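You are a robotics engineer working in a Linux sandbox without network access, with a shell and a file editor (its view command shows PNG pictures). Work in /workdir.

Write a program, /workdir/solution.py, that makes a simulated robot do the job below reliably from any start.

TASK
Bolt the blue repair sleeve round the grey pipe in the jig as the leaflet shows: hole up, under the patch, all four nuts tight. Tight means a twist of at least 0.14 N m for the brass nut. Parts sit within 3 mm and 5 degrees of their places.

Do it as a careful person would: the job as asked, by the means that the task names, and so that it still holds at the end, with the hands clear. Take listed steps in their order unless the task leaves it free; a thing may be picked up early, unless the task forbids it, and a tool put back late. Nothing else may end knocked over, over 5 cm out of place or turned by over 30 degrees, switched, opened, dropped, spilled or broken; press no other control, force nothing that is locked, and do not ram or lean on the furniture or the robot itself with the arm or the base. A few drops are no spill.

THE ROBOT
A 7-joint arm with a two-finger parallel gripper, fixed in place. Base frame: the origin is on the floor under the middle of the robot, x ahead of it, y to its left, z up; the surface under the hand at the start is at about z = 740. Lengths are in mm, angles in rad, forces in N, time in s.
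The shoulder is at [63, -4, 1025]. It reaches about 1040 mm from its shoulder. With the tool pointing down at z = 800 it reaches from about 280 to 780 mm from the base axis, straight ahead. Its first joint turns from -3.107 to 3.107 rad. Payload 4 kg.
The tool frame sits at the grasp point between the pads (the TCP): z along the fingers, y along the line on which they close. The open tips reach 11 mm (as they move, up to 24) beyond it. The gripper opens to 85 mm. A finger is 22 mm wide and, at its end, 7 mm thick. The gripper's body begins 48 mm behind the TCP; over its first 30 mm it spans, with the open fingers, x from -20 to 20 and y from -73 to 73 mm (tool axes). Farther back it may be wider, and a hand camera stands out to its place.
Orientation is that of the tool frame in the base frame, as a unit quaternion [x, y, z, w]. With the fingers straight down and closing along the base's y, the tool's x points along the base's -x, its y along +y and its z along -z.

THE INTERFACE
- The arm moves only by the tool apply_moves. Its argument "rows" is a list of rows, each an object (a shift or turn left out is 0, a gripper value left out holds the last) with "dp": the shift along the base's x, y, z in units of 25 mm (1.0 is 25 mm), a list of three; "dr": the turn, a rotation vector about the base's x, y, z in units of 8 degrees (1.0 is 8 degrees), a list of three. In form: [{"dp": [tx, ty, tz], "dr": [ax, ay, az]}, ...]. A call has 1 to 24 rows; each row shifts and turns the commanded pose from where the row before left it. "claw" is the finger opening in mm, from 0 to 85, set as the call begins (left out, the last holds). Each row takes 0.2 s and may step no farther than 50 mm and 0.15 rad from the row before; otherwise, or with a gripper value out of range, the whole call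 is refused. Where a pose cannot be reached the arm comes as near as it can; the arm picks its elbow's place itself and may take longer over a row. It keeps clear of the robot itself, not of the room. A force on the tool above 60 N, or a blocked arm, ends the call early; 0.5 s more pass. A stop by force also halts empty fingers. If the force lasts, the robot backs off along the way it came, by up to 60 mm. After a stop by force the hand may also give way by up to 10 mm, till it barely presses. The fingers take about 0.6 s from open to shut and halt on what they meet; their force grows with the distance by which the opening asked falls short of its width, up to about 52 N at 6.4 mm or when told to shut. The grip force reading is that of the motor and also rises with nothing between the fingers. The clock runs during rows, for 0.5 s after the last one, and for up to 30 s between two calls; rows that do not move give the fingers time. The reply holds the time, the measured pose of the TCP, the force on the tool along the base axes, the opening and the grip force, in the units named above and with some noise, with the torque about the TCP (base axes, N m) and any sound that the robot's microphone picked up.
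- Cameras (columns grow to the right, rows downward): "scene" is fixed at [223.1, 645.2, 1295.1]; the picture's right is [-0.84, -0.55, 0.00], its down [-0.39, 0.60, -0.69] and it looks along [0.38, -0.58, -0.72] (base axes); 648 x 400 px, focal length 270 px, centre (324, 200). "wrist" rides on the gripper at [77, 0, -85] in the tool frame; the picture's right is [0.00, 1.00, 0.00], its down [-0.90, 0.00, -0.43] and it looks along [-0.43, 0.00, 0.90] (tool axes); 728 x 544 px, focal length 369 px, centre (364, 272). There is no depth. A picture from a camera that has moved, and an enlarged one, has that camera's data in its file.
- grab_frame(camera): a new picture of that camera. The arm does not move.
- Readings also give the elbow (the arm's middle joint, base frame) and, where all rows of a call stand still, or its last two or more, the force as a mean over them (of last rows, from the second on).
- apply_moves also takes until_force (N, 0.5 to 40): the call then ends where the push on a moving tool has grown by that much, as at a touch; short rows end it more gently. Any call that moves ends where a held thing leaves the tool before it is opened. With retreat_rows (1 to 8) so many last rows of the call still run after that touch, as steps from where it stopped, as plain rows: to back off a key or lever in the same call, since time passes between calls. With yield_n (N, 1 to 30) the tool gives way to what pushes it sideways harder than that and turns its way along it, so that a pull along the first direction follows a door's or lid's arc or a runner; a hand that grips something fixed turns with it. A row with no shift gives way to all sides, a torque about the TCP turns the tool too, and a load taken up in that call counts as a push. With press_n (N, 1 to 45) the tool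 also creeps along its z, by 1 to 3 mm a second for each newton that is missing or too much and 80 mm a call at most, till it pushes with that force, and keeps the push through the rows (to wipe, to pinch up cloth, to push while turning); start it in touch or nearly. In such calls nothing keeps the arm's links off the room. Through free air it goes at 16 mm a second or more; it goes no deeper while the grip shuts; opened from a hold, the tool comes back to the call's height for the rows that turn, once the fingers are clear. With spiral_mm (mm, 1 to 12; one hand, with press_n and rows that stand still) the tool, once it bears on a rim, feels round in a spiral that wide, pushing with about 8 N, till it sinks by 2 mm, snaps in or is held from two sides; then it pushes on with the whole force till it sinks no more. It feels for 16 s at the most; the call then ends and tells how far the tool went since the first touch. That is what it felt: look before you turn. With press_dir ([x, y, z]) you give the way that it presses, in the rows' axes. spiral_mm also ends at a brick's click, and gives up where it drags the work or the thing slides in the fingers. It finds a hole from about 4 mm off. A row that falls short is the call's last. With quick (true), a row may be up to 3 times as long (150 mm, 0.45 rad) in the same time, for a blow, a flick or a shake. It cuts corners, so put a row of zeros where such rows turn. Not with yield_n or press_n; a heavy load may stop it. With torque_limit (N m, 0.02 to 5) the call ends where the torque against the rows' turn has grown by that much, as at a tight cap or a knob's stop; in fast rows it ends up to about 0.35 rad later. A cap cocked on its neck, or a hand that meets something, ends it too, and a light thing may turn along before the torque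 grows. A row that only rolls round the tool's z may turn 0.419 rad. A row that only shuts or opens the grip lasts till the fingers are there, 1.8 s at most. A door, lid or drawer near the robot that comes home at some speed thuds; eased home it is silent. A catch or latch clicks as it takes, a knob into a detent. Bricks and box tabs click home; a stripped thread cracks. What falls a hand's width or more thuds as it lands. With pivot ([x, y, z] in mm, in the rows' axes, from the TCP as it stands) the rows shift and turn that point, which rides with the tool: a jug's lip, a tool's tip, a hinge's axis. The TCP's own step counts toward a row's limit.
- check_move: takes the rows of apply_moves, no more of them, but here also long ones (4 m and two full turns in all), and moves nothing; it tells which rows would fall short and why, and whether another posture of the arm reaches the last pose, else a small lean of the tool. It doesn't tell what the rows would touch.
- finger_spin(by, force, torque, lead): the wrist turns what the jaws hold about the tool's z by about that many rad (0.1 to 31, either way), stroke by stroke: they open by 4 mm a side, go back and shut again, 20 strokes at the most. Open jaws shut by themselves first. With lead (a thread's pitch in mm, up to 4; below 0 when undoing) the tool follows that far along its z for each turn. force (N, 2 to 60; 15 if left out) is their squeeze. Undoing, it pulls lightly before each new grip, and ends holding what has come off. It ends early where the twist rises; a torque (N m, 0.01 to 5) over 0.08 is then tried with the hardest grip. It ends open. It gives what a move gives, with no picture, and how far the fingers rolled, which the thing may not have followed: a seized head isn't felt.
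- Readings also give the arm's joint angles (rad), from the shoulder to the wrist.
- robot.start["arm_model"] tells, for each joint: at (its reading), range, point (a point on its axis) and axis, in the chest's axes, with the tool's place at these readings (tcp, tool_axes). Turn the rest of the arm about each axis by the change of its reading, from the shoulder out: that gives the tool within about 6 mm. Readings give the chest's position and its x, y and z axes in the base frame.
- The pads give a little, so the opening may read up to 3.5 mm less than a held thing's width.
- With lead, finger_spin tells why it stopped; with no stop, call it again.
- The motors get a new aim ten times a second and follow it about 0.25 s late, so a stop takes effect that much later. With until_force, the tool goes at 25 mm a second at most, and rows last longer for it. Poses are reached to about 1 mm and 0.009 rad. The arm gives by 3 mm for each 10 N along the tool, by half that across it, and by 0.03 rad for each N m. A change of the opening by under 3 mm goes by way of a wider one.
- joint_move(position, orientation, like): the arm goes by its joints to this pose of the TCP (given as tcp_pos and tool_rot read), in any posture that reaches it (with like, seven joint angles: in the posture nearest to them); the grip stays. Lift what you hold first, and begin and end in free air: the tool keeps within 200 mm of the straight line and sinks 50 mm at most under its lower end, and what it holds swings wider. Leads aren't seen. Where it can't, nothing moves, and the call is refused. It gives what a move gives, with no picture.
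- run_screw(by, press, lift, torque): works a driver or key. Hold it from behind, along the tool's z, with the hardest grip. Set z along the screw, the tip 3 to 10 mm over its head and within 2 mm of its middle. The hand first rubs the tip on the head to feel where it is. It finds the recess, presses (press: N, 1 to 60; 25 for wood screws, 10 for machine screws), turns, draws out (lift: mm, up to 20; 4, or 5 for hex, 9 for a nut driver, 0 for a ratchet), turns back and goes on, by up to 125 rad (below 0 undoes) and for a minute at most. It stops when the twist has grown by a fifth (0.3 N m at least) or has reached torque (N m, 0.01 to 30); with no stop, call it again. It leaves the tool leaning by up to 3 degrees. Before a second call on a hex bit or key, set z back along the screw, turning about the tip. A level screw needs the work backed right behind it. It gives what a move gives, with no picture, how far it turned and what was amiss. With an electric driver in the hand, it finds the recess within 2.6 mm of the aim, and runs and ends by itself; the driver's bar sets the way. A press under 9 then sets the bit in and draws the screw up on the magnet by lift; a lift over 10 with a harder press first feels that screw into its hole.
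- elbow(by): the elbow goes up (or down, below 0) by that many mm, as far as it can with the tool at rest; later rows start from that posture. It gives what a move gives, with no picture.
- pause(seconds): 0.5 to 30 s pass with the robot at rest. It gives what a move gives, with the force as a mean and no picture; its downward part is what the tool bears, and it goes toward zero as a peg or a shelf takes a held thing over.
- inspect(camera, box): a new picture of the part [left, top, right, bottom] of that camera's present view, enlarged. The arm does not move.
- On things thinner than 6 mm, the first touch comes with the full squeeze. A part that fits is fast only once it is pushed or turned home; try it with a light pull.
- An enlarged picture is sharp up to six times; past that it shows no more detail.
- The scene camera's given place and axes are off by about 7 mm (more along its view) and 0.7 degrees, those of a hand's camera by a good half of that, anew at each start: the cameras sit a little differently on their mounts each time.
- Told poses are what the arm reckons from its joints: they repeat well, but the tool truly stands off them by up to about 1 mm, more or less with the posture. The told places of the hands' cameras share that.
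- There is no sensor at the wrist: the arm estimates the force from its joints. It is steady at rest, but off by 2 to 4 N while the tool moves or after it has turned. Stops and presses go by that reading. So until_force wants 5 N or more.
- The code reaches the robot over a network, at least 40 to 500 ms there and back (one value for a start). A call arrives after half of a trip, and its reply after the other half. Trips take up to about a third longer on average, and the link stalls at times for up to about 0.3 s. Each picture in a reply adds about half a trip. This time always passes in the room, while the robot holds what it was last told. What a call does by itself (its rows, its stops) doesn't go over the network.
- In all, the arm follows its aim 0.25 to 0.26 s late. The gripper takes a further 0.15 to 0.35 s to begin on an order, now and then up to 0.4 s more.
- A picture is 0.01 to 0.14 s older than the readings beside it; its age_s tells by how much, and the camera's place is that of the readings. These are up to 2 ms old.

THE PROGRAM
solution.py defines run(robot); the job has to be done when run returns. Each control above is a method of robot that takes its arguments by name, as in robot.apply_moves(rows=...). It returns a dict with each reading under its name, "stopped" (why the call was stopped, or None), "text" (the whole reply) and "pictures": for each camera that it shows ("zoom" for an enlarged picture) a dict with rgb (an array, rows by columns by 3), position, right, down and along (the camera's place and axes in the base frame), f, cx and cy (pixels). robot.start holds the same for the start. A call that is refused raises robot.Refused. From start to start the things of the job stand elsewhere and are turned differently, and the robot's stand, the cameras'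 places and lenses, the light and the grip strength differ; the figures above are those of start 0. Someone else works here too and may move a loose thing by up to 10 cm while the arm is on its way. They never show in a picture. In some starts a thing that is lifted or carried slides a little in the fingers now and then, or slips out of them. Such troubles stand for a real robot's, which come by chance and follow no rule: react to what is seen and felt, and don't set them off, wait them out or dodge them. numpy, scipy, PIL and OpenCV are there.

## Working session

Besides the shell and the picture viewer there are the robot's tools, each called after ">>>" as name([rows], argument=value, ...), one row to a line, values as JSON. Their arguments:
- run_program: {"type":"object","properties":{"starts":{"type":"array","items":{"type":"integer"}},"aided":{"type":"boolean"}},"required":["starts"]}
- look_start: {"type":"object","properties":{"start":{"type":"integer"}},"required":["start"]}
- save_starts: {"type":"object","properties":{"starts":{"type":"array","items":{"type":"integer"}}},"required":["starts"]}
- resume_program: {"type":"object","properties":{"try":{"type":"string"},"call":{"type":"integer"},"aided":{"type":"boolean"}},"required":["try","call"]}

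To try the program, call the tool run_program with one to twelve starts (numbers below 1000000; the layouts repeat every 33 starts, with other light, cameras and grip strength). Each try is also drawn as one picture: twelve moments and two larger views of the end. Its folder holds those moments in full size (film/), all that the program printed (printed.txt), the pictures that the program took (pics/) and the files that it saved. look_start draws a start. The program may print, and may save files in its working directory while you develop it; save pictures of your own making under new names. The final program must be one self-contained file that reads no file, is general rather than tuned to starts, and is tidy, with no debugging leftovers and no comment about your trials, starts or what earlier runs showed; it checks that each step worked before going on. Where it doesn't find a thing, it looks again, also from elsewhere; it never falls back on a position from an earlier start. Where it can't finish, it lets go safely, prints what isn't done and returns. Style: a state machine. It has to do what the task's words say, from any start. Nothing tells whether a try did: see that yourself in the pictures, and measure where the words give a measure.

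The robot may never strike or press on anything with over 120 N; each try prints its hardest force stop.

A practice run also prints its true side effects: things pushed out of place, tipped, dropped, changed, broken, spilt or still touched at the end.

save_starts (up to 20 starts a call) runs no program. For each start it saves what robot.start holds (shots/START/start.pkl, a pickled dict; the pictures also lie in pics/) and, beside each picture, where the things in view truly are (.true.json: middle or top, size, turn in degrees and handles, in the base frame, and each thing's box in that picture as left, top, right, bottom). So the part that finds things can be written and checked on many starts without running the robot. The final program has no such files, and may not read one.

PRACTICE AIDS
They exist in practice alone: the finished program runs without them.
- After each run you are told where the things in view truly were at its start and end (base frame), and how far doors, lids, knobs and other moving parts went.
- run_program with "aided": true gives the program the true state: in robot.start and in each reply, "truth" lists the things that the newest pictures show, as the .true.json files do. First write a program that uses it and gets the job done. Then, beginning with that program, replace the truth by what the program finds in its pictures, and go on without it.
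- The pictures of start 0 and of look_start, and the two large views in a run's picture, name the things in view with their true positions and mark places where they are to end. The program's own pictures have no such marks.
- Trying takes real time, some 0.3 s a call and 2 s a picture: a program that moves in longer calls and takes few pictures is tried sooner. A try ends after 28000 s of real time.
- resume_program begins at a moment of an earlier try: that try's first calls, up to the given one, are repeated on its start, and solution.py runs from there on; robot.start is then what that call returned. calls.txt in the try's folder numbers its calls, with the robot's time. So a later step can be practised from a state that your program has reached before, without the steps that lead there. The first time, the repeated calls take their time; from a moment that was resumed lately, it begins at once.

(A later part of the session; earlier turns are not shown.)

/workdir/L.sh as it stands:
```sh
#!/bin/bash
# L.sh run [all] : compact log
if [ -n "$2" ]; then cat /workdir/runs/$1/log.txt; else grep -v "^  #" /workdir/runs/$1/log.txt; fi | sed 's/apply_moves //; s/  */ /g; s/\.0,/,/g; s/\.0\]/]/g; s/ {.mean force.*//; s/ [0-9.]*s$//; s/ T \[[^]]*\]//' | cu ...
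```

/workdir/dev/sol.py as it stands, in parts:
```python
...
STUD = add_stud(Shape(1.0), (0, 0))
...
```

```bash
cd /workdir && ./L.sh 012_start101 | sed -n '/===== washers/,/SKIP/p' | grep -v "^PLAN.*NONE\|^=====\|^STUD" | sed 's/ off \[[^]]*\]//; s/ moved \[[^]]*\] \[[^]]*\]//; s/ hold \[[^]]*\]//; s/ goal.*//' | uniq | cut -c1-130 | head -90
```

```text
PLAN washer 1 0.1s z [ 0. 0. -1.] w 18.7 op 26.7 cost 0
CONFIRM washer 1 True 0.53 [519.7 153.4 767.3] yaw -75.7 tilt 0.0 truth [520, 153, 767] -106 tilt 0 d=0.5 #251
PLAN washer 1 0.1s z [-0. -0. -1.] w 18.7 op 26.7 cost 0
HOLD washer 1 [0.58 0.61] [519.7 152.7 785] yaw -74.7 tilt 4.9 truth [521, 153, 785] -112 tilt 4 d=1.3 #256
INJECT drop washer 1 0.15 [535.76 167.24 841.15]
TROUBLE the washer 1 has left the fingers
HOLD-FAIL washer 1 [] truth [531, 192, 767] -106 tilt 0 d=41.2 #256
DETECT washer 1 [0.69, 0.69, 0.69, 0.53] [594.2 173.2 741.8] yaw -166.5 tilt 1.9 truth [595, 173, 741] 88 tilt 0 d=0.8
EXAMINE washer 1 True 0.64 [594.5 173.3 741.2] yaw -8.4 tilt 3.8 truth [595, 173, 741] 88 tilt 0 d=0.6 #278
PLAN washer 1 0.5s z [ 0. -0. -1.] w 18.7 op 26.7 cost 50
CONFIRM washer 1 True 0.57 [594.2 173.5 740.7] yaw -2.1 tilt 3.8 truth [595, 173, 741] 88 tilt 0 d=1.0 #280
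PLAN washer 1 0.5s z [ 0. -0. -1.] w 18.7 op 26.7 cost 50
TROUBLE the fingers did not close on the washer 1
EXAMINE washer 1 True 0.62 [593.5 176.5 741.1] yaw 117.7 tilt 0.0 truth [594, 176, 741] 90 tilt 0 d=0.7 #292
PLAN washer 1 0.9s z [ 0. -0. -1.] w 18.7 op 26.7 cost 50
CONFIRM washer 1 True 0.51 [593.5 176.8 741.2] yaw -109.0 tilt 0.0 truth [594, 176, 741] 90 tilt 0 d=0.9 #294
PLAN washer 1 0.9s z [-0. -0. -1.] w 18.7 op 26.7 cost 50
HOLD washer 1 [0.55 0.56] [594.1 176.7 770.8] yaw -109.0 tilt 0.0 truth [595, 176, 771] 91 tilt 0 d=1.1 #299
HOLD washer 1 [0.61 0.61] [426.0 271.0 771] yaw -90.0 tilt 0.1 truth [427, 270, 771] 109 tilt 0 d=1.5 #301
CONFIRM washer 1 True 0.53 [425.1 272.0 741.6] yaw -40.8 tilt 1.3 truth [426, 271, 741] 110 tilt 0 d=1.4 #306
PLAN washer 1 0.1s z [-0. 0. -1.] w 18.7 op 26.7 cost 20
CONFIRM washer 1 True 0.49 [425.0 272.0 741.6] yaw -40.8 tilt 1.3 truth [426, 271, 741] 110 tilt 0 d=1.4 #308
PLAN washer 1 0.1s z [-0. 0. -1.] w 18.7 op 26.7 cost 20
HOLD washer 1 [0.59 0.6 ] [424.7 271.3 755.6] yaw -41.0 tilt 1.7 truth [426, 271, 756] 110 tilt 1 d=1.4 #313
HOLD washer 1 [0.63 0.63] [624.2 247.3 824.8] yaw -59.8 tilt 0.2 truth [625, 247, 825] 91 tilt 1 d=0.8 #316
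HOLD washer 1 [0.6 0.6] [623.2 247.2 796.7] yaw -58.1 tilt 1.1 truth [625, 247, 796] 91 tilt 1 d=1.8 #319
CONFIRM washer 1 True 0.61 [623.4 248.1 793.7] yaw -5.0 tilt 0.9 truth [624, 247, 793] 90 tilt 0 d=1.2 #322
PLAN washer 2 0.1s z [ 0. -0. -1.] w 18.7 op 26.7 cost 0
CONFIRM washer 2 True 0.53 [530.6 192.2 767.3] yaw -99.8 tilt 0.0 truth [531, 192, 767] -106 tilt 0 d=0.4 #324
PLAN washer 2 0.1s z [-0. 0. -1.] w 18.7 op 26.7 cost 0
HOLD washer 2 [0.56 0.56] [530.7 192.2 783.9] yaw -101.2 tilt 1.7 truth [531, 192, 784] -106 tilt 1 d=0.3 #329
INJECT drop washer 2 0.5 [607.66 203.44 842.35]
TROUBLE the washer 2 has left the fingers
HOLD-FAIL washer 2 [] truth [542, 230, 767] -106 tilt 0 d=39.4 #329
DETECT washer 2 [0.7, 0.69, 0.68, 0.57] [593.6 246.5 741.2] yaw 31.5 tilt 3.2 truth [594, 246, 741] -77 tilt 180 d=0.6
EXAMINE washer 2 True 0.60 [593.6 246.6 741.9] yaw 163.5 tilt 4.8 truth [594, 246, 741] -77 tilt 180 d=0.7 #351
PLAN washer 2 0.6s z [ 0. -0. -1.] w 18.7 op 26.7 cost 50
CONFIRM washer 2 True 0.53 [593.7 246.5 741.3] yaw 162.2 tilt 4.8 truth [594, 246, 741] -77 tilt 180 d=0.6 #353
PLAN washer 2 0.6s z [ 0. -0. -1.] w 18.7 op 26.7 cost 50
TROUBLE the fingers did not close on the washer 2
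EXAMINE washer 2 True 0.58 [593.7 247.6 741.7] yaw 177.3 tilt 4.5 #365
PLAN washer 2 0.9s z [ 0. 0. -1.] w 18.7 op 26.7 cost 50
CONFIRM washer 2 True 0.45 [593.9 247.3 741.6] yaw 177.3 tilt 4.5 #367
PLAN washer 2 0.9s z [ 0. 0. -1.] w 18.7 op 26.7 cost 50
TROUBLE the fingers did not close on the washer 2
EXAMINE washer 2 True 0.60 [593.9 250.4 741.4] yaw 173.8 tilt 5.0 #379
PLAN washer 2 0.9s z [-0. -0. -1.] w 18.7 op 23.2 cost 58
CONFIRM washer 2 True 0.55 [593.9 250.5 741.5] yaw 173.8 tilt 5.0 #381
PLAN washer 2 0.8s z [-0. -0. -1.] w 18.7 op 23.2 cost 58
TROUBLE the fingers did not close on the washer 2
EXAMINE washer 2 True 0.57 [594.0 257.5 741.4] yaw 150.6 tilt 0.0 truth [595, 257, 741] -72 tilt 180 d=1.1 #393
PLAN washer 2 0.9s z [-0. 0. -1.] w 18.7 op 23.2 cost 57
CONFIRM washer 2 True 0.52 [594.1 257.5 741.4] yaw -89.4 tilt 0.0 truth [595, 257, 741] -72 tilt 180 d=1.0 #395
PLAN washer 2 0.9s z [ 0. -0. -1.] w 18.7 op 23.2 cost 57
HOLD washer 2 [0.57 0.55] [595.3 257.5 774.1] yaw -89.0 tilt 1.6 truth [596, 257, 774] -85 tilt 177 d=0.9 #400
HOLD washer 2 [0.56 0.56] [424.6 272.1 771.2] yaw -75.0 tilt 0.2 truth [425, 272, 771] -71 tilt 178 d=0.4 #402
 TEXT 
CONFIRM washer 2 True 0.51 [425.0 271.7 742] yaw -75.7 tilt 1.7 truth [426, 271, 741] -70 tilt 180 d=1.2 #407
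PLAN washer 2 0.2s z [ 0. -0. -1.] w 18.7 op 26.7 cost 20
CONFIRM washer 2 True 0.48 [424.8 271.7 742] yaw -75.7 tilt 1.7 truth [426, 271, 741] -70 tilt 180 d=1.4 #409
PLAN washer 2 0.1s z [ 0. -0. -1.] w 18.7 op 26.7 cost 20
HOLD washer 2 [0.57 0.58] [425.1 272.1 755.2] yaw -75.7 tilt 1.7 truth [426, 271, 755] -70 tilt 179 d=1.5 #414
HOLD washer 2 [0.65 0.65] [684.1 214.1 823.8] yaw -90.0 tilt 0.1 truth [684, 214, 824] -84 tilt 179 d=0.1 #417
HOLD washer 2 [0.55 0.56] [684.6 213.9 795.6] yaw -89.9 tilt 0.4 truth [685, 214, 795] -84 tilt 178 d=0.5 #420
CONFIRM washer 2 True 0.60 [684.8 213.9 794] yaw -75.0 tilt 0.1 truth [685, 214, 793] -83 tilt 180 d=0.2 #423
PLAN washer 3 0.1s z [ 0. 0. -1.] w 18.7 op 26.7 cost 0
CONFIRM washer 3 True 0.57 [541.3 230.6 767.3] yaw -90.7 tilt 0.0 truth [542, 230, 767] -106 tilt 0 d=0.9 #425
PLAN washer 3 0.1s z [ 0. -0. -1.] w 18.7 op 26.7 cost 0
HOLD washer 3 [0.62 0.63] [541.7 230.7 784.2] yaw -92.4 tilt 1.6 truth [542, 231, 784] -106 tilt 0 d=0.5 #430
INJECT drop washer 3 0.75 [603.26 218.54 843.25]
TROUBLE the washer 3 has left the fingers
HOLD-FAIL washer 3 [] truth [553, 269, 767] -106 tilt 0 d=40.0 #430
DETECT washer 3 [0.7, 0.69, 0.69, 0.59] [578.2 210.4 741.4] yaw 157.0 tilt 4.6 truth [579, 210, 741] -46 tilt 180 d=0.9
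EXAMINE washer 3 True 0.60 [578.4 210.5 741.4] yaw 163.7 tilt 0.0 truth [579, 210, 741] -46 tilt 180 d=0.8 #454
PLAN washer 3 0.2s z [ 0. 0. -1.] w 18.7 op 26.7 cost 20
CONFIRM washer 3 True 0.51 [578.2 210.6 741.4] yaw -61.3 tilt 0.0 truth [579, 210, 741] -46 tilt 180 d=1.0 #456
PLAN washer 3 0.1s z [ 0. -0. -1.] w 18.7 op 26.7 cost 20
HOLD washer 3 [0.6 0.62] [577.2 210.2 755.6] yaw -61.5 tilt 0.1 truth [578, 210, 755] -39 tilt 180 d=0.8 #461
HOLD washer 3 [0.64 0.65] [624.3 212.8 824.9] yaw -60.2 tilt 1.9 truth [625, 213, 824] -38 tilt 180 d=0.8 #464
HOLD washer 3 [0.6 0.6] [624.3 214.0 796.3] yaw -60.2 tilt 0.3 truth [624, 214, 796] -38 tilt 178 d=0.3 #467
CONFIRM washer 3 True 0.57 [624.0 214.2 794.1] yaw 45.0 tilt 0.2 truth [625, 214, 793] -38 tilt 180 d=1.0 #470
PLAN washer 4 0.1s z [-0. 0. -1.] w 18.7 op 26.7 cost 0
CONFIRM washer 4 True 0.57 [551.7 269.4 767.3] yaw -101.3 tilt 0.0 truth [553, 269, 767] -106 tilt 0 d=1.3 #472
PLAN washer 4 0.1s z [ 0. 0. -1.] w 18.7 op 26.7 cost 0
HOLD washer 4 [0.65 0.62] [552.6 269.0 785.1] yaw -100.0 tilt 1.5 truth [553, 269, 785] -119 tilt 2 d=0.4 #477
INJECT drop washer 4 0.92 [674.56 248.54 843.45]
TROUBLE the washer 4 has left the fingers
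HOLD-FAIL washer 4 [] truth [624, 247, 793] 90 tilt 0 d=74.7 #477
DETECT washer 4 [0.67, 0.56, 0.53, 0.53] [638.5 189.0 783.8] yaw 78.1 tilt 75.0 truth [625, 214, 793] -38 tilt 180 d=28.4
EXAMINE washer 4 True 0.80 [645.0 185.9 758.1] yaw -90.2 tilt 78.7 truth [625, 214, 793] -38 tilt 180 d=34.5 #499
```

```bash
cd /workdir && cat src/c_vision.py
```

```text
# ---------------------------------------------------------------- pictures

def ramp(value, zero, one):
    return np.clip((value - zero) / (one - zero), 0, 1)


def blur(image, sigma):
    return cv2.GaussianBlur(image, (0, 0), sigma)


def sample(image, pixels):
    """The image at a two-dimensional array of (column, row) places."""
    return np.float32(cv2.remap(image, np.float32(pixels), None, cv2.INTER_LINEAR, borderMode=cv2.BORDER_REPLICATE))


def grain(image, sigma, faint=6e-4):
    """The direction across edges as a double angle, of length near 1 on a clear edge and 0 elsewhere."""
    soft = blur(image, sigma)
    gx, gy = (cv2.Sobel(soft, cv2.CV_32F, *order) * sigma / 8 for order in ((1, 0), (0, 1)))
    xx, yy, xy = (gx * gx).sum(2), (gy * gy).sum(2), (gx * gy).sum(2)
    level = xx + yy
    return np.dstack([xx - yy, 2 * xy]) / (0.5 * level + 0.5 * cv2.dilate(level, np.ones((3, 3))) + faint)[..., None]


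class Mount:
    """The wrist camera's place on the tool and its colour cast; all views share them, and so their calibration."""

    def __init__(self):
        self.told = self.pose = NOMINAL_MOUNT
        self.cast = np.zeros(3, np.float32)

    def balance(self, views):
        """Takes the commonest hue in wide views for grey."""
        logs = np.vstack([view.log[::8, ::8].reshape(-1, 3) for view in views])
        self.cast += np.median(logs - logs.mean(1, keepdims=True), axis=0)


class View:
    """A picture of the wrist camera."""

    def __init__(self, picture, told_tool, opening, mount):
        self.mount = mount
        self.rgb = blur(np.asarray(picture["rgb"], np.uint8), 0.7)
        self.f = picture["f"]
        self.centre = np.array([picture["cx"], picture["cy"]]) - 0.5
        self.size = np.array(self.rgb.shape[1::-1])
        axes = Rotation.from_matrix(np.c_[picture["right"], picture["down"], picture["along"]]).as_matrix()
        self.told_camera, self.told_tool = pose(axes, picture["position"]), told_tool
        self.gripper = gripper_shape(round(opening, 1))
        self._grains = {}
        self._free = None

    @property
    def log(self):
        return cv2.LUT(self.rgb, np.log(np.arange(20, 276, dtype=np.float32))) - self.mount.cast

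    @property
    def hand(self):
        return self.told_camera @ inverse(self.mount.told)

    @property
    def camera(self):
        return self.hand @ self.mount.pose

    def pixels(self, in_camera):
        return in_camera[..., :2] / np.maximum(in_camera[..., 2:], 1.0) * self.f + self.centre

    def project(self, points):
        return self.pixels(apply(inverse(self.camera), points))

    def scale(self, point):
        """Pixels per mm at that point."""
        return self.f / max(apply(inverse(self.camera), point)[2], 30.0)

    def in_frame(self, pixels):
        return ((pixels > 3) & (pixels < self.size - 4)).all(-1)

    def past_gripper(self, pixels):
        """Which pixels lie in the picture and well clear of the gripper's outline."""
        if self._free is None or self._free[0] is not self.mount.pose:
            free = np.ones(self.rgb.shape[:2], np.uint8)
            for corners in self.gripper.corners:
                outline = self.pixels(apply(inverse(self.mount.pose), corners))
                cv2.fillConvexPoly(free, cv2.convexHull(outline.round().astype(np.int32)), 0)
            slack = 41 if self.mount.pose is self.mount.told else 7
            self._free = (self.mount.pose, cv2.erode(free, np.ones((slack, slack), np.uint8)))
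        at = np.clip(pixels.round().astype(int), 0, self.size - 1)
        return self.in_frame(pixels) & (self._free[1][at[..., 1], at[..., 0]] > 0)

    def grain(self, pixels, slack):
        """The edge directions at the pixels, gathered from about `slack` pixels round them."""
        level = int(np.clip(round(np.log2(max(slack, 1.0))), 0, 4))
        if level not in self._grains:
            edges = grain(self.log, 0.8 + 0.2 * level, 3e-4)
            self._grains[level] = np.uint8(128.5 + 127 * blur(edges, 0.6 * 2 ** level))
        return (sample(self._grains[level], pixels) - 128) / 127

    def edge_offsets(self, pixels, normals, reach):
        """For each pixel, the way along its normal to the likeliest edge, and whether there is one."""
        step = max(1.0, reach / 12)
        count = int(np.ceil(reach / step)) + 2
        ways = np.arange(-count, count + 1) * step
        lines = pixels[:, None] + normals[:, None] * ways[None, :, None]
        beside = normals[:, None, ::-1] * [-1, 1]
        profile = sum(sample(self.rgb, lines + k * beside) for k in (-1.5, 0, 1.5)) / 3
        slope = np.linalg.norm(profile[:, 2:] - profile[:, :-2], axis=2) / 2
        slope *= 140 / (profile.mean((1, 2))[:, None] + 30)
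        before, here, after = slope[:, :-2], slope[:, 1:-1], slope[:, 2:]
        peak = (here > before) & (here >= after) & (here > 3.5)
        way = ways[2:-2] + step * np.where(peak, 0.5 * (before - after) / (before - 2 * here + after - 1e-6), 0)
        merit = peak * np.sqrt(np.minimum(here, 40)) * np.exp(-2 * (way / reach) ** 2)
        best = merit.argmax(1)[:, None]
        return np.take_along_axis(way, best, 1)[:, 0], merit.max(1) > 0


# ---------------------------------------------------------------- fitting shapes to pictures

def visible_edges(view, shape, seen, others):
    """The edge rows of a shape at pose `seen` in the camera's frame that nothing hides, with pixels and normals."""
    eye = inverse(seen)[:3, 3]
    rows = shape.seen_from(eye)
    pixels = view.pixels(apply(seen, rows[:, :3]))
    rows = rows[view.in_frame(pixels) if shape is view.gripper else view.past_gripper(pixels)]
    rows = rows[shape.sight(eye, rows[:, :3]) == 1]
    for other, place in others:
        into = inverse(place) @ view.camera
        rows = rows[other.sight(into[:3, 3], apply(into @ seen, rows[:, :3])) == 1]
    pixels = view.pixels(apply(seen, rows[:, :3]))
    tangents = view.pixels(apply(seen, rows[:, :3] + 0.1 * rows[:, 3:6])) - pixels
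    return rows, pixels, unit(tangents[:, ::-1] * [-1, 1])


def adjust(terms, spread, reaches):
    """Robust least squares on edge distances.

    A term is (view, shape, others, seen), where seen(x) is the shape's pose in the camera's frame.
    `spread` is the prior spread of each unknown, `reaches` how far to seek edges in each round, in mm.
    """
    spread = np.maximum(spread, 1e-6)
    x = np.zeros(len(spread))
    for reach in reaches:
        errors, slopes, weights = [], [], []
        for view, shape, others, seen in terms:
            rows, pixels, normals = visible_edges(view, shape, seen(x), others)
            if len(rows) < 5:
                continue
            span = max(2.5, reach * view.f / np.median(apply(seen(x), rows[:, :3])[:, 2]))
            way, found = view.edge_offsets(pixels, normals, span)
            noise = max(0.4, 0.2 * span)
            moved = [view.pixels(apply(seen(x + dx), rows[:, :3])) - pixels for dx in 1e-4 * np.eye(len(x))]
            slopes.append(np.sum(np.array(moved) * normals, 2).T / (1e-4 * noise))
            errors.append(-way / noise)
            weights.append(found * rows[:, 6] ** 2)
        if not errors:
            break
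        error, slope, weight = np.concatenate(errors), np.vstack(slopes), np.concatenate(weights)
        dx = np.zeros(len(x))
        for _ in range(8):
            weighted = slope.T * (0.3 * weight / (1 + (error + slope @ dx) ** 2) ** 1.5)
            dx = -np.linalg.solve(weighted @ slope + np.diag(spread ** -2), weighted @ error + x / spread ** 2)
        x += dx
    return x


def agreement(shape, places, views, others=(), slack=0.0):
    """How well the pictures' edges follow the shape at each of some nearby poses, from 0 to about 1."""
    places = np.asarray(places)
    total, weight = np.zeros(len(places)), 0.0
    for view in views:
        seen = inverse(view.camera) @ places
        rows = visible_edges(view, shape, seen[0], others)[0]
        stride = 1 + len(rows) * len(places) // 60000
        rows = rows[::stride]
        if len(rows):
            points = rows[:, :3] @ seen[:, :3, :3].transpose(0, 2, 1) + seen[:, None, :3, 3]
            pixels = view.pixels(points)
            t = unit(view.pixels(points + 0.1 * rows[:, 3:6] @ seen[:, :3, :3].transpose(0, 2, 1)) - pixels)
            found = view.grain(pixels, slack * view.scale(places[0, :3, 3]))
            match = found[..., 0] * (t[..., 1] ** 2 - t[..., 0] ** 2) - found[..., 1] * 2 * t[..., 0] * t[..., 1]
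            total += stride * (match * view.in_frame(pixels)) @ rows[:, 6]
            weight += stride * rows[:, 6].sum()
    return total / max(weight, 0.15 * shape.edges[:, 6].sum())


def in_frame_of(frame, place):
    """A function from six small numbers to `place` shifted and turned by them in the axes of `frame`, or its own."""
    frame = place if frame is None else frame
    local = inverse(frame) @ place
    return lambda six: frame @ nudge(six) @ local


def intrusion(shape, places, others):
    """How much is taken off the score of each pose for reaching into other things."""
    points = shape.wire[::1 + len(shape.wire) // 150] @ places[:, :3, :3].transpose(0, 2, 1) + places[:, None, :3, 3]
    depths = np.zeros(points.shape[:2])
    for other, there in others:
        local = apply(inverse(there), points)
        near = (np.abs(local - other.bounds[0]) < other.bounds[1]).all(2)
        depths[near] = np.maximum(depths[near], -other.gap(local[near]))
    return 0.03 * np.maximum(depths.max(1) - 2, 0)


def home_in(shape, place, views, spread, others=(), frame=None, rounds=5):
    """A coarse search within `spread` of a pose: round by round, new trial poses are bred from the best."""
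    random, moved = np.random.default_rng(0), in_frame_of(frame, place)
    size = np.abs(shape.edges[:, :2]).max()
    slack = min(0.25 * max(*spread[:3], size * max(spread[3:])), 0.12 * size, 2.0)
    trials = np.vstack([np.zeros(6), random.uniform(-1, 1, (80 * rounds, 6))])
    for k in range(rounds):
        places = moved(trials * spread)
        scores = agreement(shape, [place, *places], views, others, slack * 0.3 ** (k / rounds))[1:]
        best = trials[np.argsort(intrusion(shape, places, others) - scores)[:4 * rounds]]
        a, b, c = best[random.integers(len(best), size=(3, 150))]
        trials = np.vstack([best, np.clip(a + 0.5 * (b - c) + random.normal(0, 0.1 * 0.8 ** k, a.shape), -1.2, 1.2)])
    return moved(best[0] * spread)


def score_of(found):
    return found[0]


def fit(shape, place, views, spread, others=(), frame=None, reaches=(2.0, 1.2, 0.7, 0.5)):
    """The agreement and the pose, near `place`, that suit the pictures best."""
    moved = in_frame_of(frame, place)
    terms = [(view, shape, others, lambda x, into=inverse(view.camera): into @ moved(x)) for view in views]
    place = moved(adjust(terms, spread, reaches))
    return float(agreement(shape, [place], views, others)[0]), place


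def recognise(shape, guess, views, spread, others=(), frame=None, rounds=5):
    """The score and the pose of a shape that lies within `spread` of a guess."""
    starts = (guess, home_in(shape, guess, views, spread, others, frame, rounds))
    fits = [fit(shape, start, views, np.divide(spread, 3), others, frame) for start in starts]
    return max(((score - intrusion(shape, place[None], others)[0], place) for score, place in fits), key=score_of)


def leeway(shape, across, up=0.15, tilt=0.0):
    """The spread of a pose whose points may lie that many mm off: across, up, and by tilting."""
    length, width = np.abs(shape.wire[:, :2]).max(0)
    return np.array([across, across, up, tilt / width, tilt / length, across / max(length, width)])


def locate(shape, guess, views, others, across, up):
    """The score and the pose of a thing that most likely lies level, but may lean on something."""
    level = recognise(shape, flat(*guess[:3, 3], yaw_of(guess)), views, leeway(shape, across, up), others)
    leaning = recognise(shape, guess, views, leeway(shape, across, up, up), others, rounds=10)
    return leaning if leaning[0] > level[0] + 0.03 else level


def calibrate(jig, views):
    """Sets the camera's place on the tool from views of the jig and the fingers; gives the jig's pose."""
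    mount = views[0].mount
    fingers = views[0].gripper
    moved = home_in(fingers, views[0].hand, views[:1], (10, 10, 20, 0, 0, 0), frame=views[0].camera, rounds=10)
    mount.pose = inverse(moved) @ views[0].camera
    jig = home_in(SHAPES["jig"], jig, views, (10, 10, 4, 0, 0, 0.03))
    start, terms = mount.pose, []
    for k, view in enumerate(views):
        def jig_seen(x, k=k, hand=view.hand):
            camera = shift(*x[10 + 3 * k:13 + 3 * k]) @ hand @ nudge(x[:6]) @ start
            return inverse(camera) @ jig @ flat(*x[6:10])
        terms.append((view, SHAPES["jig"], (), jig_seen))
        terms.append((view, view.gripper, (), lambda x: inverse(nudge(x[:6]) @ start)))
    spread = [2, 2, 2, 0.02, 0.02, 0.02, 5, 5, 5, 0.03] + [0.05] * 3 * len(views)
    x = adjust(terms, np.array(spread), (4, 3, 2, 1.5, 1, 0.7, 0.5, 0.5))
    mount.pose = nudge(x[:6]) @ start
    return jig @ flat(*x[6:10])


# ---------------------------------------------------------------- finding things on the bench

def colours(log):
    """How much each pixel of a log picture looks like each material."""
    warm = log[..., 0] - log[..., 2] + 0.04
    green = log[..., 1] - (log[..., 0] + log[..., 2]) / 2
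    light = log.mean(-1)
    around = blur(cv2.dilate(blur(light, 2), np.ones((21, 21))), 5)
    grey = ramp(np.abs(warm + 0.05), 0.36, 0.22) * ramp(np.abs(green), 0.15, 0.08)
    return {"wood": ramp(warm, 0.22, 0.4) * ramp(green, -0.15, -0.05),
            "blue": ramp(warm, -0.28, -0.55) * ramp(green, -0.3, -0.18),
            "red": ramp(warm, 0.3, 0.6) * ramp(green, -0.12, -0.25),
            "black": grey * ramp(around - light, 0.4, 0.8) * ramp(light, 4.9, 4.5),
            "grey": grey}


def bareness(log):
    """How much each pixel looks like bare bench."""
    return np.minimum(1 - np.linalg.norm(grain(log, 1.0), axis=2), colours(log)["grey"])


class Chart:
    """Views laid flat on a level plane over the bench; rows run along x and columns along y."""
    CELL = 2.0

    def __init__(self, views, height, spots, margin):
        low, high = np.min(spots, axis=0) - margin, np.max(spots, axis=0) + margin
        ticks = [np.arange(low[k], high[k], self.CELL, dtype=np.float32) for k in (0, 1)]
        self.points = np.dstack(np.meshgrid(*ticks, np.float32(height), indexing="ij"))
        self.layers = []
        for view in views:
            pixels = view.project(self.points)
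            steep = ramp(unit(view.camera[:3, 3] - self.points)[..., 2], 0.5, 1.0) ** 2
            soft = blur(view.log, max(0.3, 0.35 * self.CELL * view.f / (view.camera[2, 3] - height)))
            self.layers.append(np.float16(np.dstack([sample(soft, pixels), steep * view.past_gripper(pixels)])))

    def mean(self, measure):
        total, weights = 0.0, 0.01
        for layer in map(np.float32, self.layers):
            total += np.atleast_3d(measure(layer[..., :3])) * layer[..., 3:]
            weights += layer[..., 3:]
        return np.float32(np.squeeze(total / weights))

    def under(self, image, length, width, yaw):
        """The mean of the image under a turned rectangle round each cell."""
        count = int(np.hypot(length, width) / 2 / self.CELL) + 1
        x, y = np.mgrid[-count:count + 1, -count:count + 1] * self.CELL
        kernel = (ramp(length / 2 - np.abs(x * np.cos(yaw) + y * np.sin(yaw)), -1, 1)
                  * ramp(width / 2 - np.abs(y * np.cos(yaw) - x * np.sin(yaw)), -1, 1))
        return cv2.filter2D(image, -1, (kernel / kernel.sum()).astype(np.float32), borderType=cv2.BORDER_CONSTANT)

    def peaks(self, merit, yaws, count, apart):
        """The (x, y, yaw) at which the images merit(yaw) are highest, no two alike."""
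        merits, found = np.array([np.uint8(255 * np.clip(merit(yaw), 0, 1)) for yaw in yaws]), []
        for _ in range(count):
            k, i, j = np.unravel_index(merits.argmax(), merits.shape)
            if merits[k, i, j] < 8:
                break
            found.append((*self.points[i, j, :2], yaws[k]))
            local = apply(inverse(flat(*self.points[i, j], yaws[k])), self.points)
            near = (np.abs(local[..., 0]) < apart[0]) & (np.abs(local[..., 1]) < apart[1])
            merits[np.abs(wrap(yaws - yaws[k], np.pi))[:, None, None] < apart[2] * near] = 0
        return found

    def blobs(self, colour, length, width, slot, count):
        """Where a rectangle of that colour stands out, with a slot of another colour down its middle."""
        image = self.mean(lambda log: colours(log)[colour])
        face, grown = length * (width - slot), (length + 16) * (width + 16)

        def merit(yaw):
            whole, middle = (length * size * self.under(image, length, size, yaw) for size in (width, slot))
            inside = whole - middle
            border = grown * self.under(image, length + 16, width + 16, yaw) - inside
            return inside / face - border / (grown - face)

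        return self.peaks(merit, np.arange(0, 180, 7.5) * DEG, count, (length / 2, width / 2, 28 * DEG))

    def bars(self, length, width, count):
        """Where a grey band is shaded along its whole length, as a round bar is."""
        grey = self.mean(lambda log: colours(log)["grey"] - colours(log)["black"])
        edges = self.mean(lambda log: grain(log, 0.7))

        def merit(yaw):
            shaded = self.under(edges @ np.float32([np.cos(2 * yaw), -np.sin(2 * yaw)]), length, width + 6, yaw)
            return shaded * ramp(self.under(grey, length, width - 8, yaw), 0.55, 0.9)

        return self.peaks(merit, np.arange(0, 180, 3.0) * DEG, count, (length / 3, width / 2, 20 * DEG))


# The coloured face of a thing: its size, a slot down its middle, and its height over the thing's origin.
Face = namedtuple("Face", "colour length width slot height")
FACES = {"jig": Face("wood", 235, 100, 0, 10), "peg board": Face("wood", 164, 76, 0, 14),
         "pipe rest": Face("wood", 140, 42, 0, 10), "wrench": Face("red", 96, 16, 0, 118),
         "lower shell": Face("blue", 60, 83, 32, 22), "upper shell": Face("blue", 60, 83, 0, 14),
         "pipe": Face("grey", 200, 27, 0, 8), "patch": Face("black", 56, 33, 0, 10)}

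# How a fallen part may have come to rest: its roll, its pitch, and the span and the step of its yaws, in degrees.
SHELL_STANCES = [(0, 0, 180, 10), (30, 0, 360, 10), (95, 0, 360, 10), (180, 0, 180, 10), (0, 90, 360, 10)]
STANCES = {"washer": [(0, 0, 1, 1), (35, 0, 360, 45), (70, 0, 360, 30)],
           "nut": [(0, 0, 60, 20), (90, 0, 180, 20), (38, 0, 360, 40), (0, 38, 360, 40)],
           "patch": [(0, 0, 180, 10), (50, 0, 360, 10), (110, 0, 360, 10), (168, 0, 360, 10), (0, 90, 360, 15)],
           "lower shell": SHELL_STANCES, "upper shell": SHELL_STANCES}


def best_views(shape, place, views, count):
    """The views that show most of a shape."""
    points, middle = apply(place, shape.edges[::5, :3]), place[:3, 3]
    shares = np.array([view.past_gripper(view.project(points)).mean() for view in views])
    merits = shares ** 2 * [view.scale(middle) * unit(view.camera[:3, 3] - middle)[2] ** 2 for view in views]
    return [views[k] for k in np.argsort(-merits)[:count] if shares[k] > 0.3]


def paint(face, place, views):
    """How well a face has the right colour, from 0 to 1."""
    middle = apply(place, face.height * Z)
    chart = Chart(views, middle[2], [middle], face.length / 2 + 40)
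    x, y, _ = np.abs(apply(inverse(flat(*middle, yaw_of(place))), chart.points)).transpose(2, 0, 1)
    inside = (x < face.length / 2 - 3) & (y < face.width / 2 - 4) & (y >= 0.6 * face.slot)
    return ramp(chart.mean(lambda log: colours(log)[face.colour])[inside].mean(), 0.1, 0.55)


def detect_large(kind, views, level, spots, margin, others):
    """Yields the score and the pose for each likely place of a thing that shows by its colour or its shading."""
    shape, face = SHAPES[kind], FACES[kind]
    chart = Chart(views, level + standing(kind) + face.height, spots, margin + face.length / 2)
    for x, y, yaw in chart.bars(face.length, face.width, 12) if kind == "pipe" else chart.blobs(*face[:4], 8):
        guess = flat(x, y, level + standing(kind), yaw)
        near = best_views(shape, guess, views, 4)
        if not near:
            continue
        if kind == "pipe":
            guess = home_in(shape, raised(guess, 9), near, (0, 12, 16, 0, 0.15, 0.06), others, rounds=10)
            guess = home_in(shape, guess, near, (70, 0, 0, 0, 0, 0), others, rounds=2)
            score, place = recognise(shape, guess, near, (4, 8, 8, 0, 0.08, 0.04), others, rounds=10)
        else:
            score, place = recognise(shape, guess, near, leeway(shape, 13), others)
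            if score < 0.4 and kind in PARTS:
                score, place = max((score, place), locate(shape, raised(guess, 15), near, others, 14, 20), key=score_of)
        score *= paint(face, place, near)
        yield score, place
        if score > 0.5:
            return


def detect_fallen(kind, views, level, spots, margin, others):
    """The same for a part that is tried in every stance, all over the tops of the other things."""
    shape, guesses = SHAPES[kind], []
    stances = [turn(yaw * DEG * Z) @ resting(kind, (roll * DEG, pitch * DEG, 0))
               for roll, pitch, span, step in STANCES[kind] for yaw in range(0, span, step)]
    tile = np.array(list(product(np.arange(-14, 15, 2), np.arange(-14, 15, 2), [level])))
    taken = [place[:2, 3] for other, place in others if other is shape]
    low, high = np.min(spots, axis=0) - margin, np.max(spots, axis=0) + margin
    for x, y in product(*(np.arange(low[k] + 15, high[k] + 14, 30) for k in (0, 1))):
        eye, points = np.array([x, y, level + 2000]), tile + [x, y, 0]
        tops = eye + (points - eye) * sight(eye, points, others)[:, None]
        middle = shift(x, y, np.median(tops[:, 2]))
        tops = [shift(*top) for top in tops if all(np.linalg.norm(top[:2] - spot) > 8 for spot in taken)]
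        near = best_views(shape, middle, views, 3)
        for stance in stances:
            places = np.array([middle, *tops]) @ stance
            scores = agreement(shape, places, near, (), 1.5 if kind in FACES else 0.9)[1:]
            guesses.append((scores.max(), places[1 + scores.argmax()]))
    tried = []
    for _, guess in sorted(guesses, key=score_of, reverse=True):
        if len(tried) < 0.4 * margin and sum(sideways(guess, other) < 8 for other in tried) < 3:
            tried.append(guess)
            near = best_views(shape, guess, views, 3)
            score, place = recognise(shape, guess, near, leeway(shape, 4, 4, 4), others, rounds=8)
            if all(np.linalg.norm(place[:2, 3] - spot) > 6 for spot in taken):
                yield score, place


def unrolled(pipe, view, others, xs, rolls):
    """The log picture of the pipe's wall laid flat, a row for each roll, and how well each point of it is seen."""
    x, roll = np.meshgrid(xs, rolls)
    outward = np.dstack([0 * x, -np.sin(roll), np.cos(roll)])
    points = apply(pipe, x[..., None] * X + PIPE_RADIUS * outward)
    eye, pixels = view.camera[:3, 3], view.project(points)
    weight = ramp(np.sum(unit(eye - points) * (outward @ pipe[:3, :3].T), 2), 0.35, 0.45) * view.past_gripper(pixels)
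    return sample(view.log, pixels), weight * (sight(eye, points.mean(1), others) == 1)[:, None]


def hole_roll(pipe, view, others):
    """The turn about the pipe's x from its z to the yellow ring round the hole; None if no ring shows."""
    step = 0.2
    rolls = np.linspace(-np.pi, np.pi, round(2 * np.pi * PIPE_RADIUS / step), endpoint=False)
    log, weight = unrolled(pipe, view, others, np.arange(-80, 81) * step, rolls)
    yellow = log[..., :2].mean(2) - log[..., 2]
    image = weight * ramp(yellow - np.percentile(yellow, 20, axis=1, keepdims=True), 0.1, 0.35)
    around, along = np.mgrid[-70:71, -60:61] * step
    off_ring = np.abs(np.hypot(PIPE_RADIUS * np.sin(around / PIPE_RADIUS), along) - RING_RADIUS)
    on, beside = ramp(off_ring, 1.0, 0.2), ramp(np.abs(off_ring - 2.2), 1.0, 0.2)
    image = np.pad(image, ((70, 70), (0, 0)), mode="wrap")
    match = cv2.filter2D(image, -1, on / on.sum() - beside / beside.sum())[70:-70, 60:-60].max(1)
    return rolls[match.argmax()] if match.max() > 0.15 else None


def seam_roll(stretches):
    """The same, if it is small, for the seam: a streaky strip through the hole, seen on stretches beside the sleeve."""
    rolls, middles, match = np.arange(-40, 40.1, 0.5), np.arange(-12, 12.1, 0.5), 0
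    apart = np.abs(middles[:, None] - rolls)
    strips = [(apart <= half, (apart > half) & (apart <= half + 8)) for half in (13, 16)]
    for stretch in stretches:
        log, _ = unrolled(*stretch, np.arange(-6, 6, 0.25), rolls * DEG)
        soft = cv2.GaussianBlur(log.mean(2), (0, 0), 4, sigmaY=1.5)
        streaks = np.abs(np.gradient(np.gradient(soft, axis=0), axis=0)) ** 0.5 + 1e-6
        streaks = np.mean(streaks / streaks.mean(0), axis=1)
        match += np.max([on @ streaks / on.sum(1) - beside @ streaks / beside.sum(1) for on, beside in strips], axis=0)
    return middles[match.argmax()] * DEG if match.max() > 0.25 * len(stretches) else None
```

```bash
cd /workdir && cat > K.sh <<'E'
#!/bin/bash
# K.sh run from to : very compact log between two patterns
/workdir/L.sh $1 | sed -n "/$2/,/$3/p" | grep -v "^PLAN.*NONE\|^=====\|^STUD\|TEXT\|HOLD-FAIL.*\[\]" | sed 's/ off \[[^]]*\]//; s/ moved \[[^]]*\] \[[^]]*\]//; s/ hold \[[^]]*\]//; s/ goal.*//; s/ yaw [-0-9.]*//; s/washer /w/; s/nut /n/; s/\([0-9][0-9]\)\.[0-9]\b/\1/g; s/ z \[ *-*0\. *-*0\. -1\.\]//; s/truth/T/; s/tilt /t/g; s/True/+/; s/False/-/' | uniq | cut -c1-130
E
chmod +x K.sh; ./K.sh 012_start117 "INJECT drop washer 1" SKIP | head -12;  ./K.sh 012_start117 "INJECT drop washer 3" "washer 4" | head -40
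```

```text
INJECT drop w1 0.85 [603.66 233.72 843.89]
TROUBLE the w1 has left the fingers
DETECT w1 [0.66, 0.63, 0.6, 0.57] [462 261 748] t68 T [520, 244, 767] -108 t0 d=59
EXAMINE w1 - 0.36 [464 264 744] t84 T [507, 206, 767] -108 t0 d=72 #191
EXAMINE w1 - 0.28 [602 127 753] t85 T [520, 170, 749] 51 t90 d=92 #201
EXAMINE w1 - 0.30 [602 138 752] t78 T [520, 170, 749] 51 t90 d=88 #209
DETECT w1 [0.61, 0.61, 0.6, 0.59] [642 171 759] t89 T [520, 170, 749] 51 t90 d=122
EXAMINE w1 + 0.68 [642 177 757] t79 T [520, 170, 749] 51 t90 d=122 #227
RAKE w1 [642 177 757] t79 #227
TROUBLE no grip on the w1 is free
EXAMINE w1 + 0.68 [642 179 757] t78 T [520, 170, 749] 51 t90 d=122 #237
RAKE w1 [642 179 757] t78 #237
INJECT drop w3 0.3 [550.16 233.82 835.39]
TROUBLE the w3 has left the fingers
DETECT w3 [0.7, 0.7, 0.69, 0.61] [552 233 742] t2.9 T [553, 234, 741] -122 t0 d=0.9
EXAMINE w3 + 0.61 [552 233 741] t6.1 T [553, 234, 741] -122 t0 d=0.9 #290
PLAN w3 0.1s w 18 op 26 cost 20
CONFIRM w3 + 0.58 [552 233 742] t6.1 T [553, 234, 741] -122 t0 d=0.9 #292
PLAN w3 0.1s w 18 op 26 cost 20
TROUBLE the fingers did not close on the w3
EXAMINE w3 + 0.63 [554 237 741] t5.3 T [555, 238, 741] -123 t0 d=0.8 #304
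PLAN w3 0.3s w 18 op 26 cost 20
CONFIRM w3 + 0.57 [553 237 741] t5.3 T [555, 238, 741] -123 t0 d=1.3 #306
PLAN w3 0.3s w 18 op 26 cost 20
TROUBLE the fingers did not close on the w3
EXAMINE w3 + 0.64 [555 240 741] t5.8 T [556, 242, 741] -123 t0 d=1.2 #318
PLAN w3 0.3s w 18 op 26 cost 20
CONFIRM w3 + 0.57 [555 240 741] t5.8 T [556, 242, 741] -123 t0 d=1.2 #320
PLAN w3 0.3s w 18 op 26 cost 20
TROUBLE the fingers did not close on the w3
EXAMINE w3 + 0.64 [557 244 742] t5.9 T [558, 245, 741] -129 t0 d=0.9 #332
PLAN w3 0.4s w 18 op 26 cost 20
CONFIRM w3 + 0.58 [556 244 742] t5.9 T [558, 245, 741] -129 t0 d=1.1 #334
PLAN w3 0.3s w 18 op 26 cost 20
TROUBLE the fingers did not close on the w3
EXAMINE w3 + 0.57 [558 248 741] t0.0 T [559, 249, 741] -122 t0 d=0.9 #346
PLAN w3 0.4s w 18 op 23 cost 27
CONFIRM w3 + 0.50 [558 248 741] t0.0 T [559, 249, 741] -122 t0 d=0.8 #348
PLAN w3 0.4s z [-0. 0.03 -1. ] w 18 op 26 cost 24
CONFIRM w3 + 0.56 [558 248 741] t0.0 T [559, 249, 741] -122 t0 d=1.1 #350
PLAN w3 0.4s z [ 0.03 0.1 -0.99] w 18 op 26 cost 32
TROUBLE the arm stopped (stopped in row 2: the held thing left the tool; the commanded pose is now the measured one)
EXAMINE w3 + 0.57 [558 253 741] t0.0 T [560, 255, 741] -124 t0 d=1.7 #362
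PLAN w3 0.4s w 18 op 26 cost 20
CONFIRM w3 + 0.60 [558 254 741] t0.0 T [560, 255, 741] -124 t0 d=1.7 #364
PLAN w3 0.4s w 18 op 26 cost 20
HOLD w3 [0.56 0.57] [557 254 755] t1.3 T [559, 255, 756] -125 t0 d=1.5 #369
HOLD w3 [0.6 0.6] [623 211 823] t0.2 T [624, 212, 824] -128 t1 d=0.8 #372
HOLD w3 [0.58 0.57] [623 212 795] t0.2 T [625, 213, 796] -128 t1 d=1.8 #375
CONFIRM w3 + 0.68 [623 212 793] t1.2 T [625, 213, 793] -129 t0 d=1.5 #378
PLAN w4 0.1s w 18 op 26 cost 0
```

```bash
cd /workdir && ./L.sh 012_start117 1 | grep -E "^ #(29[3-6]|30[7-9]|35[1-4]|36[5-8]) " | cut -c1-140;  ./L.sh 012_start101 1 | grep -E "^ #(28[1-3]|29[5-8]|309|31[01]|45[7-9]) "| cut -c1-140; cd dev; cat show.py | head -30; python3 show.py 2 0.6 012_start117:292,306
```

```text
 #293 {'rows': 3, 'claw': 26.7} t 599.6 [550.7, 227.2, 812] F [-1.9, -1.9, 0.8] w 26.4 0.0 
 #294 {'rows': 10, 'until_force': 10} t 602.4 [552.3, 231.2, 765.3] F [-0.7, -1.7, 4] w 26.4 0.8 
 #295 {'rows': 3, 'claw': 10.7} t 604.1 [552.5, 231.9, 765.9] F [0.2, -0.8, 4.3] w 10.4 1.0
 #296 {'rows': 6} t 606.0 [549.7, 225.6, 818] F [-0.9, -0.6, -2] w 10.4 0.1 
 #307 {'rows': 3, 'claw': 26.7} t 630.2 [553.4, 231.4, 811.1] F [5.4, 3.3, 0.2] w 26.4 0.0 
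 #308 {'rows': 10, 'until_force': 10} t 632.9 [554.6, 235.4, 764.9] F [-0.5, 0.6, 4.9] w 26.4 0.7 
 #309 {'rows': 3, 'claw': 10.7} t 634.7 [556.2, 235.5, 766.2] F [0.2, -2, 5.8] w 10.4 0.1
 #351 {'rows': 3, 'claw': 26.7} t 725.7 [565.7, 248, 812.1] F [-5.5, -5.8, 0.3] w 26.7 0.1 
 #352 {'rows': 10, 'until_force': 10} t 728.5 [561.2, 249.6, 764.6] F [-1, 0.4, 3.8] w 26.7 0.0 
 #353 {'rows': 3, 'claw': 10.7} t 730.5 [562.7, 249, 767.2] F [0.2, 0.5, 1.4] w 8.4 0.0 stopped in row 2: the held thing left the tool; the 
 #354 {'rows': 6} t 732.5 [568, 248.3, 821.9] F [-0.6, 0.1, 0.1] w 10.4 0.1 
 #365 {'rows': 3, 'claw': 26.7} t 756.3 [559.6, 254.7, 811.8] F [5.3, 4.5, -0.6] w 26.4 0.1 
 #366 {'rows': 10, 'until_force': 10} t 759.1 [559.7, 254.3, 763.4] F [0.1, -0.3, 5.6] w 26.4 0.0 
 #367 {'rows': 3, 'claw': 10.7} t 761.0 [560, 254.2, 763.8] F [-0.5, -0.1, 6.4] w 18.8 40.0
 #368 {'rows': 3} t 762.4 [559.4, 254.4, 777.8] F [0.2, -0.2, 1.6] w 18.8 40.4 
 #281 {'rows': 3, 'claw': 26.7} t 543.2 [585.1, 168.1, 810.9] F [2.3, 0, 1.4] w 26.3 0.0 
 #282 {'rows': 10, 'until_force': 10} t 545.8 [585.7, 171.4, 764.5] F [-4.1, -0.2, 6.4] w 26.3 0.7 
 #283 {'rows': 3, 'claw': 10.7} t 547.6 [587.9, 169.3, 766.3] F [-0.6, -1.6, 7.6] w 10.8 0.8
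 #295 {'rows': 3, 'claw': 26.7} t 576.2 [585.6, 176.7, 811.3] F [-1.9, 1, 0.3] w 26.3 0.1 
 #296 {'rows': 10, 'until_force': 10} t 578.9 [585.8, 177.2, 763.5] F [-3.1, 0.3, 2.1] w 26.3 0.1 
 #297 {'rows': 3, 'claw': 10.7} t 580.9 [586.1, 177, 763.9] F [-2.9, 0.7, 4.6] w 18.7 52.7
 #298 {'rows': 5} t 582.5 [586.5, 176.4, 793.6] F [-2.8, 2.3, -1.9] w 18.7 52.5 
 #309 {'rows': 3, 'claw': 26.7} t 597.0 [427.5, 272.9, 811.1] F [-1.1, -1, 0.3] w 26.3 0.1 
 #310 {'rows': 10, 'until_force': 10} t 599.6 [426.5, 271.9, 764] F [0.5, -1.2, 5.1] w 26.3 0.0 
 #311 {'rows': 3, 'claw': 10.7} t 601.2 [425.9, 273.4, 764.3] F [2.3, 0, 2.6] w 18.7 37.6
 #457 {'rows': 3, 'claw': 26.7} t 886.0 [579.1, 209.2, 811.2] F [-1, 0.6, -2.4] w 27.4 0.1 
 #458 {'rows': 10, 'until_force': 10} t 888.6 [579, 209.5, 763.5] F [-2.7, -0.4, 1.9] w 27.4 0.4 
 #459 {'rows': 3, 'claw': 10.7} t 890.5 [579.5, 209.9, 763.9] F [-4, -0.4, 3.5] w 17.6 42.4
from tools import *
# show.py cols scale run:n,n,n run:n ...
cols=int(sys.argv[1]); sc=float(sys.argv[2]); ims=[]
for a in sys.argv[3:]:
    d,ns=a.split(':'); r=Run(d)
    for n in ns.split(','):
        n=int(n); n=max(i for i in r.idx if i<=n)
        im=np.array(Image.open(r.files[n]).convert('RGB')); v=r.view(n)
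        for (k,name,T,s) in getattr(r,'state',{}).get('fits',[]):
            if n in k:
                for p in visible_edges(v,shape_of(name),inverse(v.camera)@T,())[1]: cv2.circle(im,tuple(np.round(p*16).astype(int).tolist()),int(12/sc),(255,0,0),-1,cv2.LINE_AA,4)
                cv2.putText(im,f'{name} {s:.2f}',(4,535),0,.7,(255,0,255),2)
        cv2.putText(im,f'{d} #{n}',(4,20),0,.7,(255,0,255),2); ims.append(im)
sheet(ims,cols,'/workdir/pics/m.png',sc)
```

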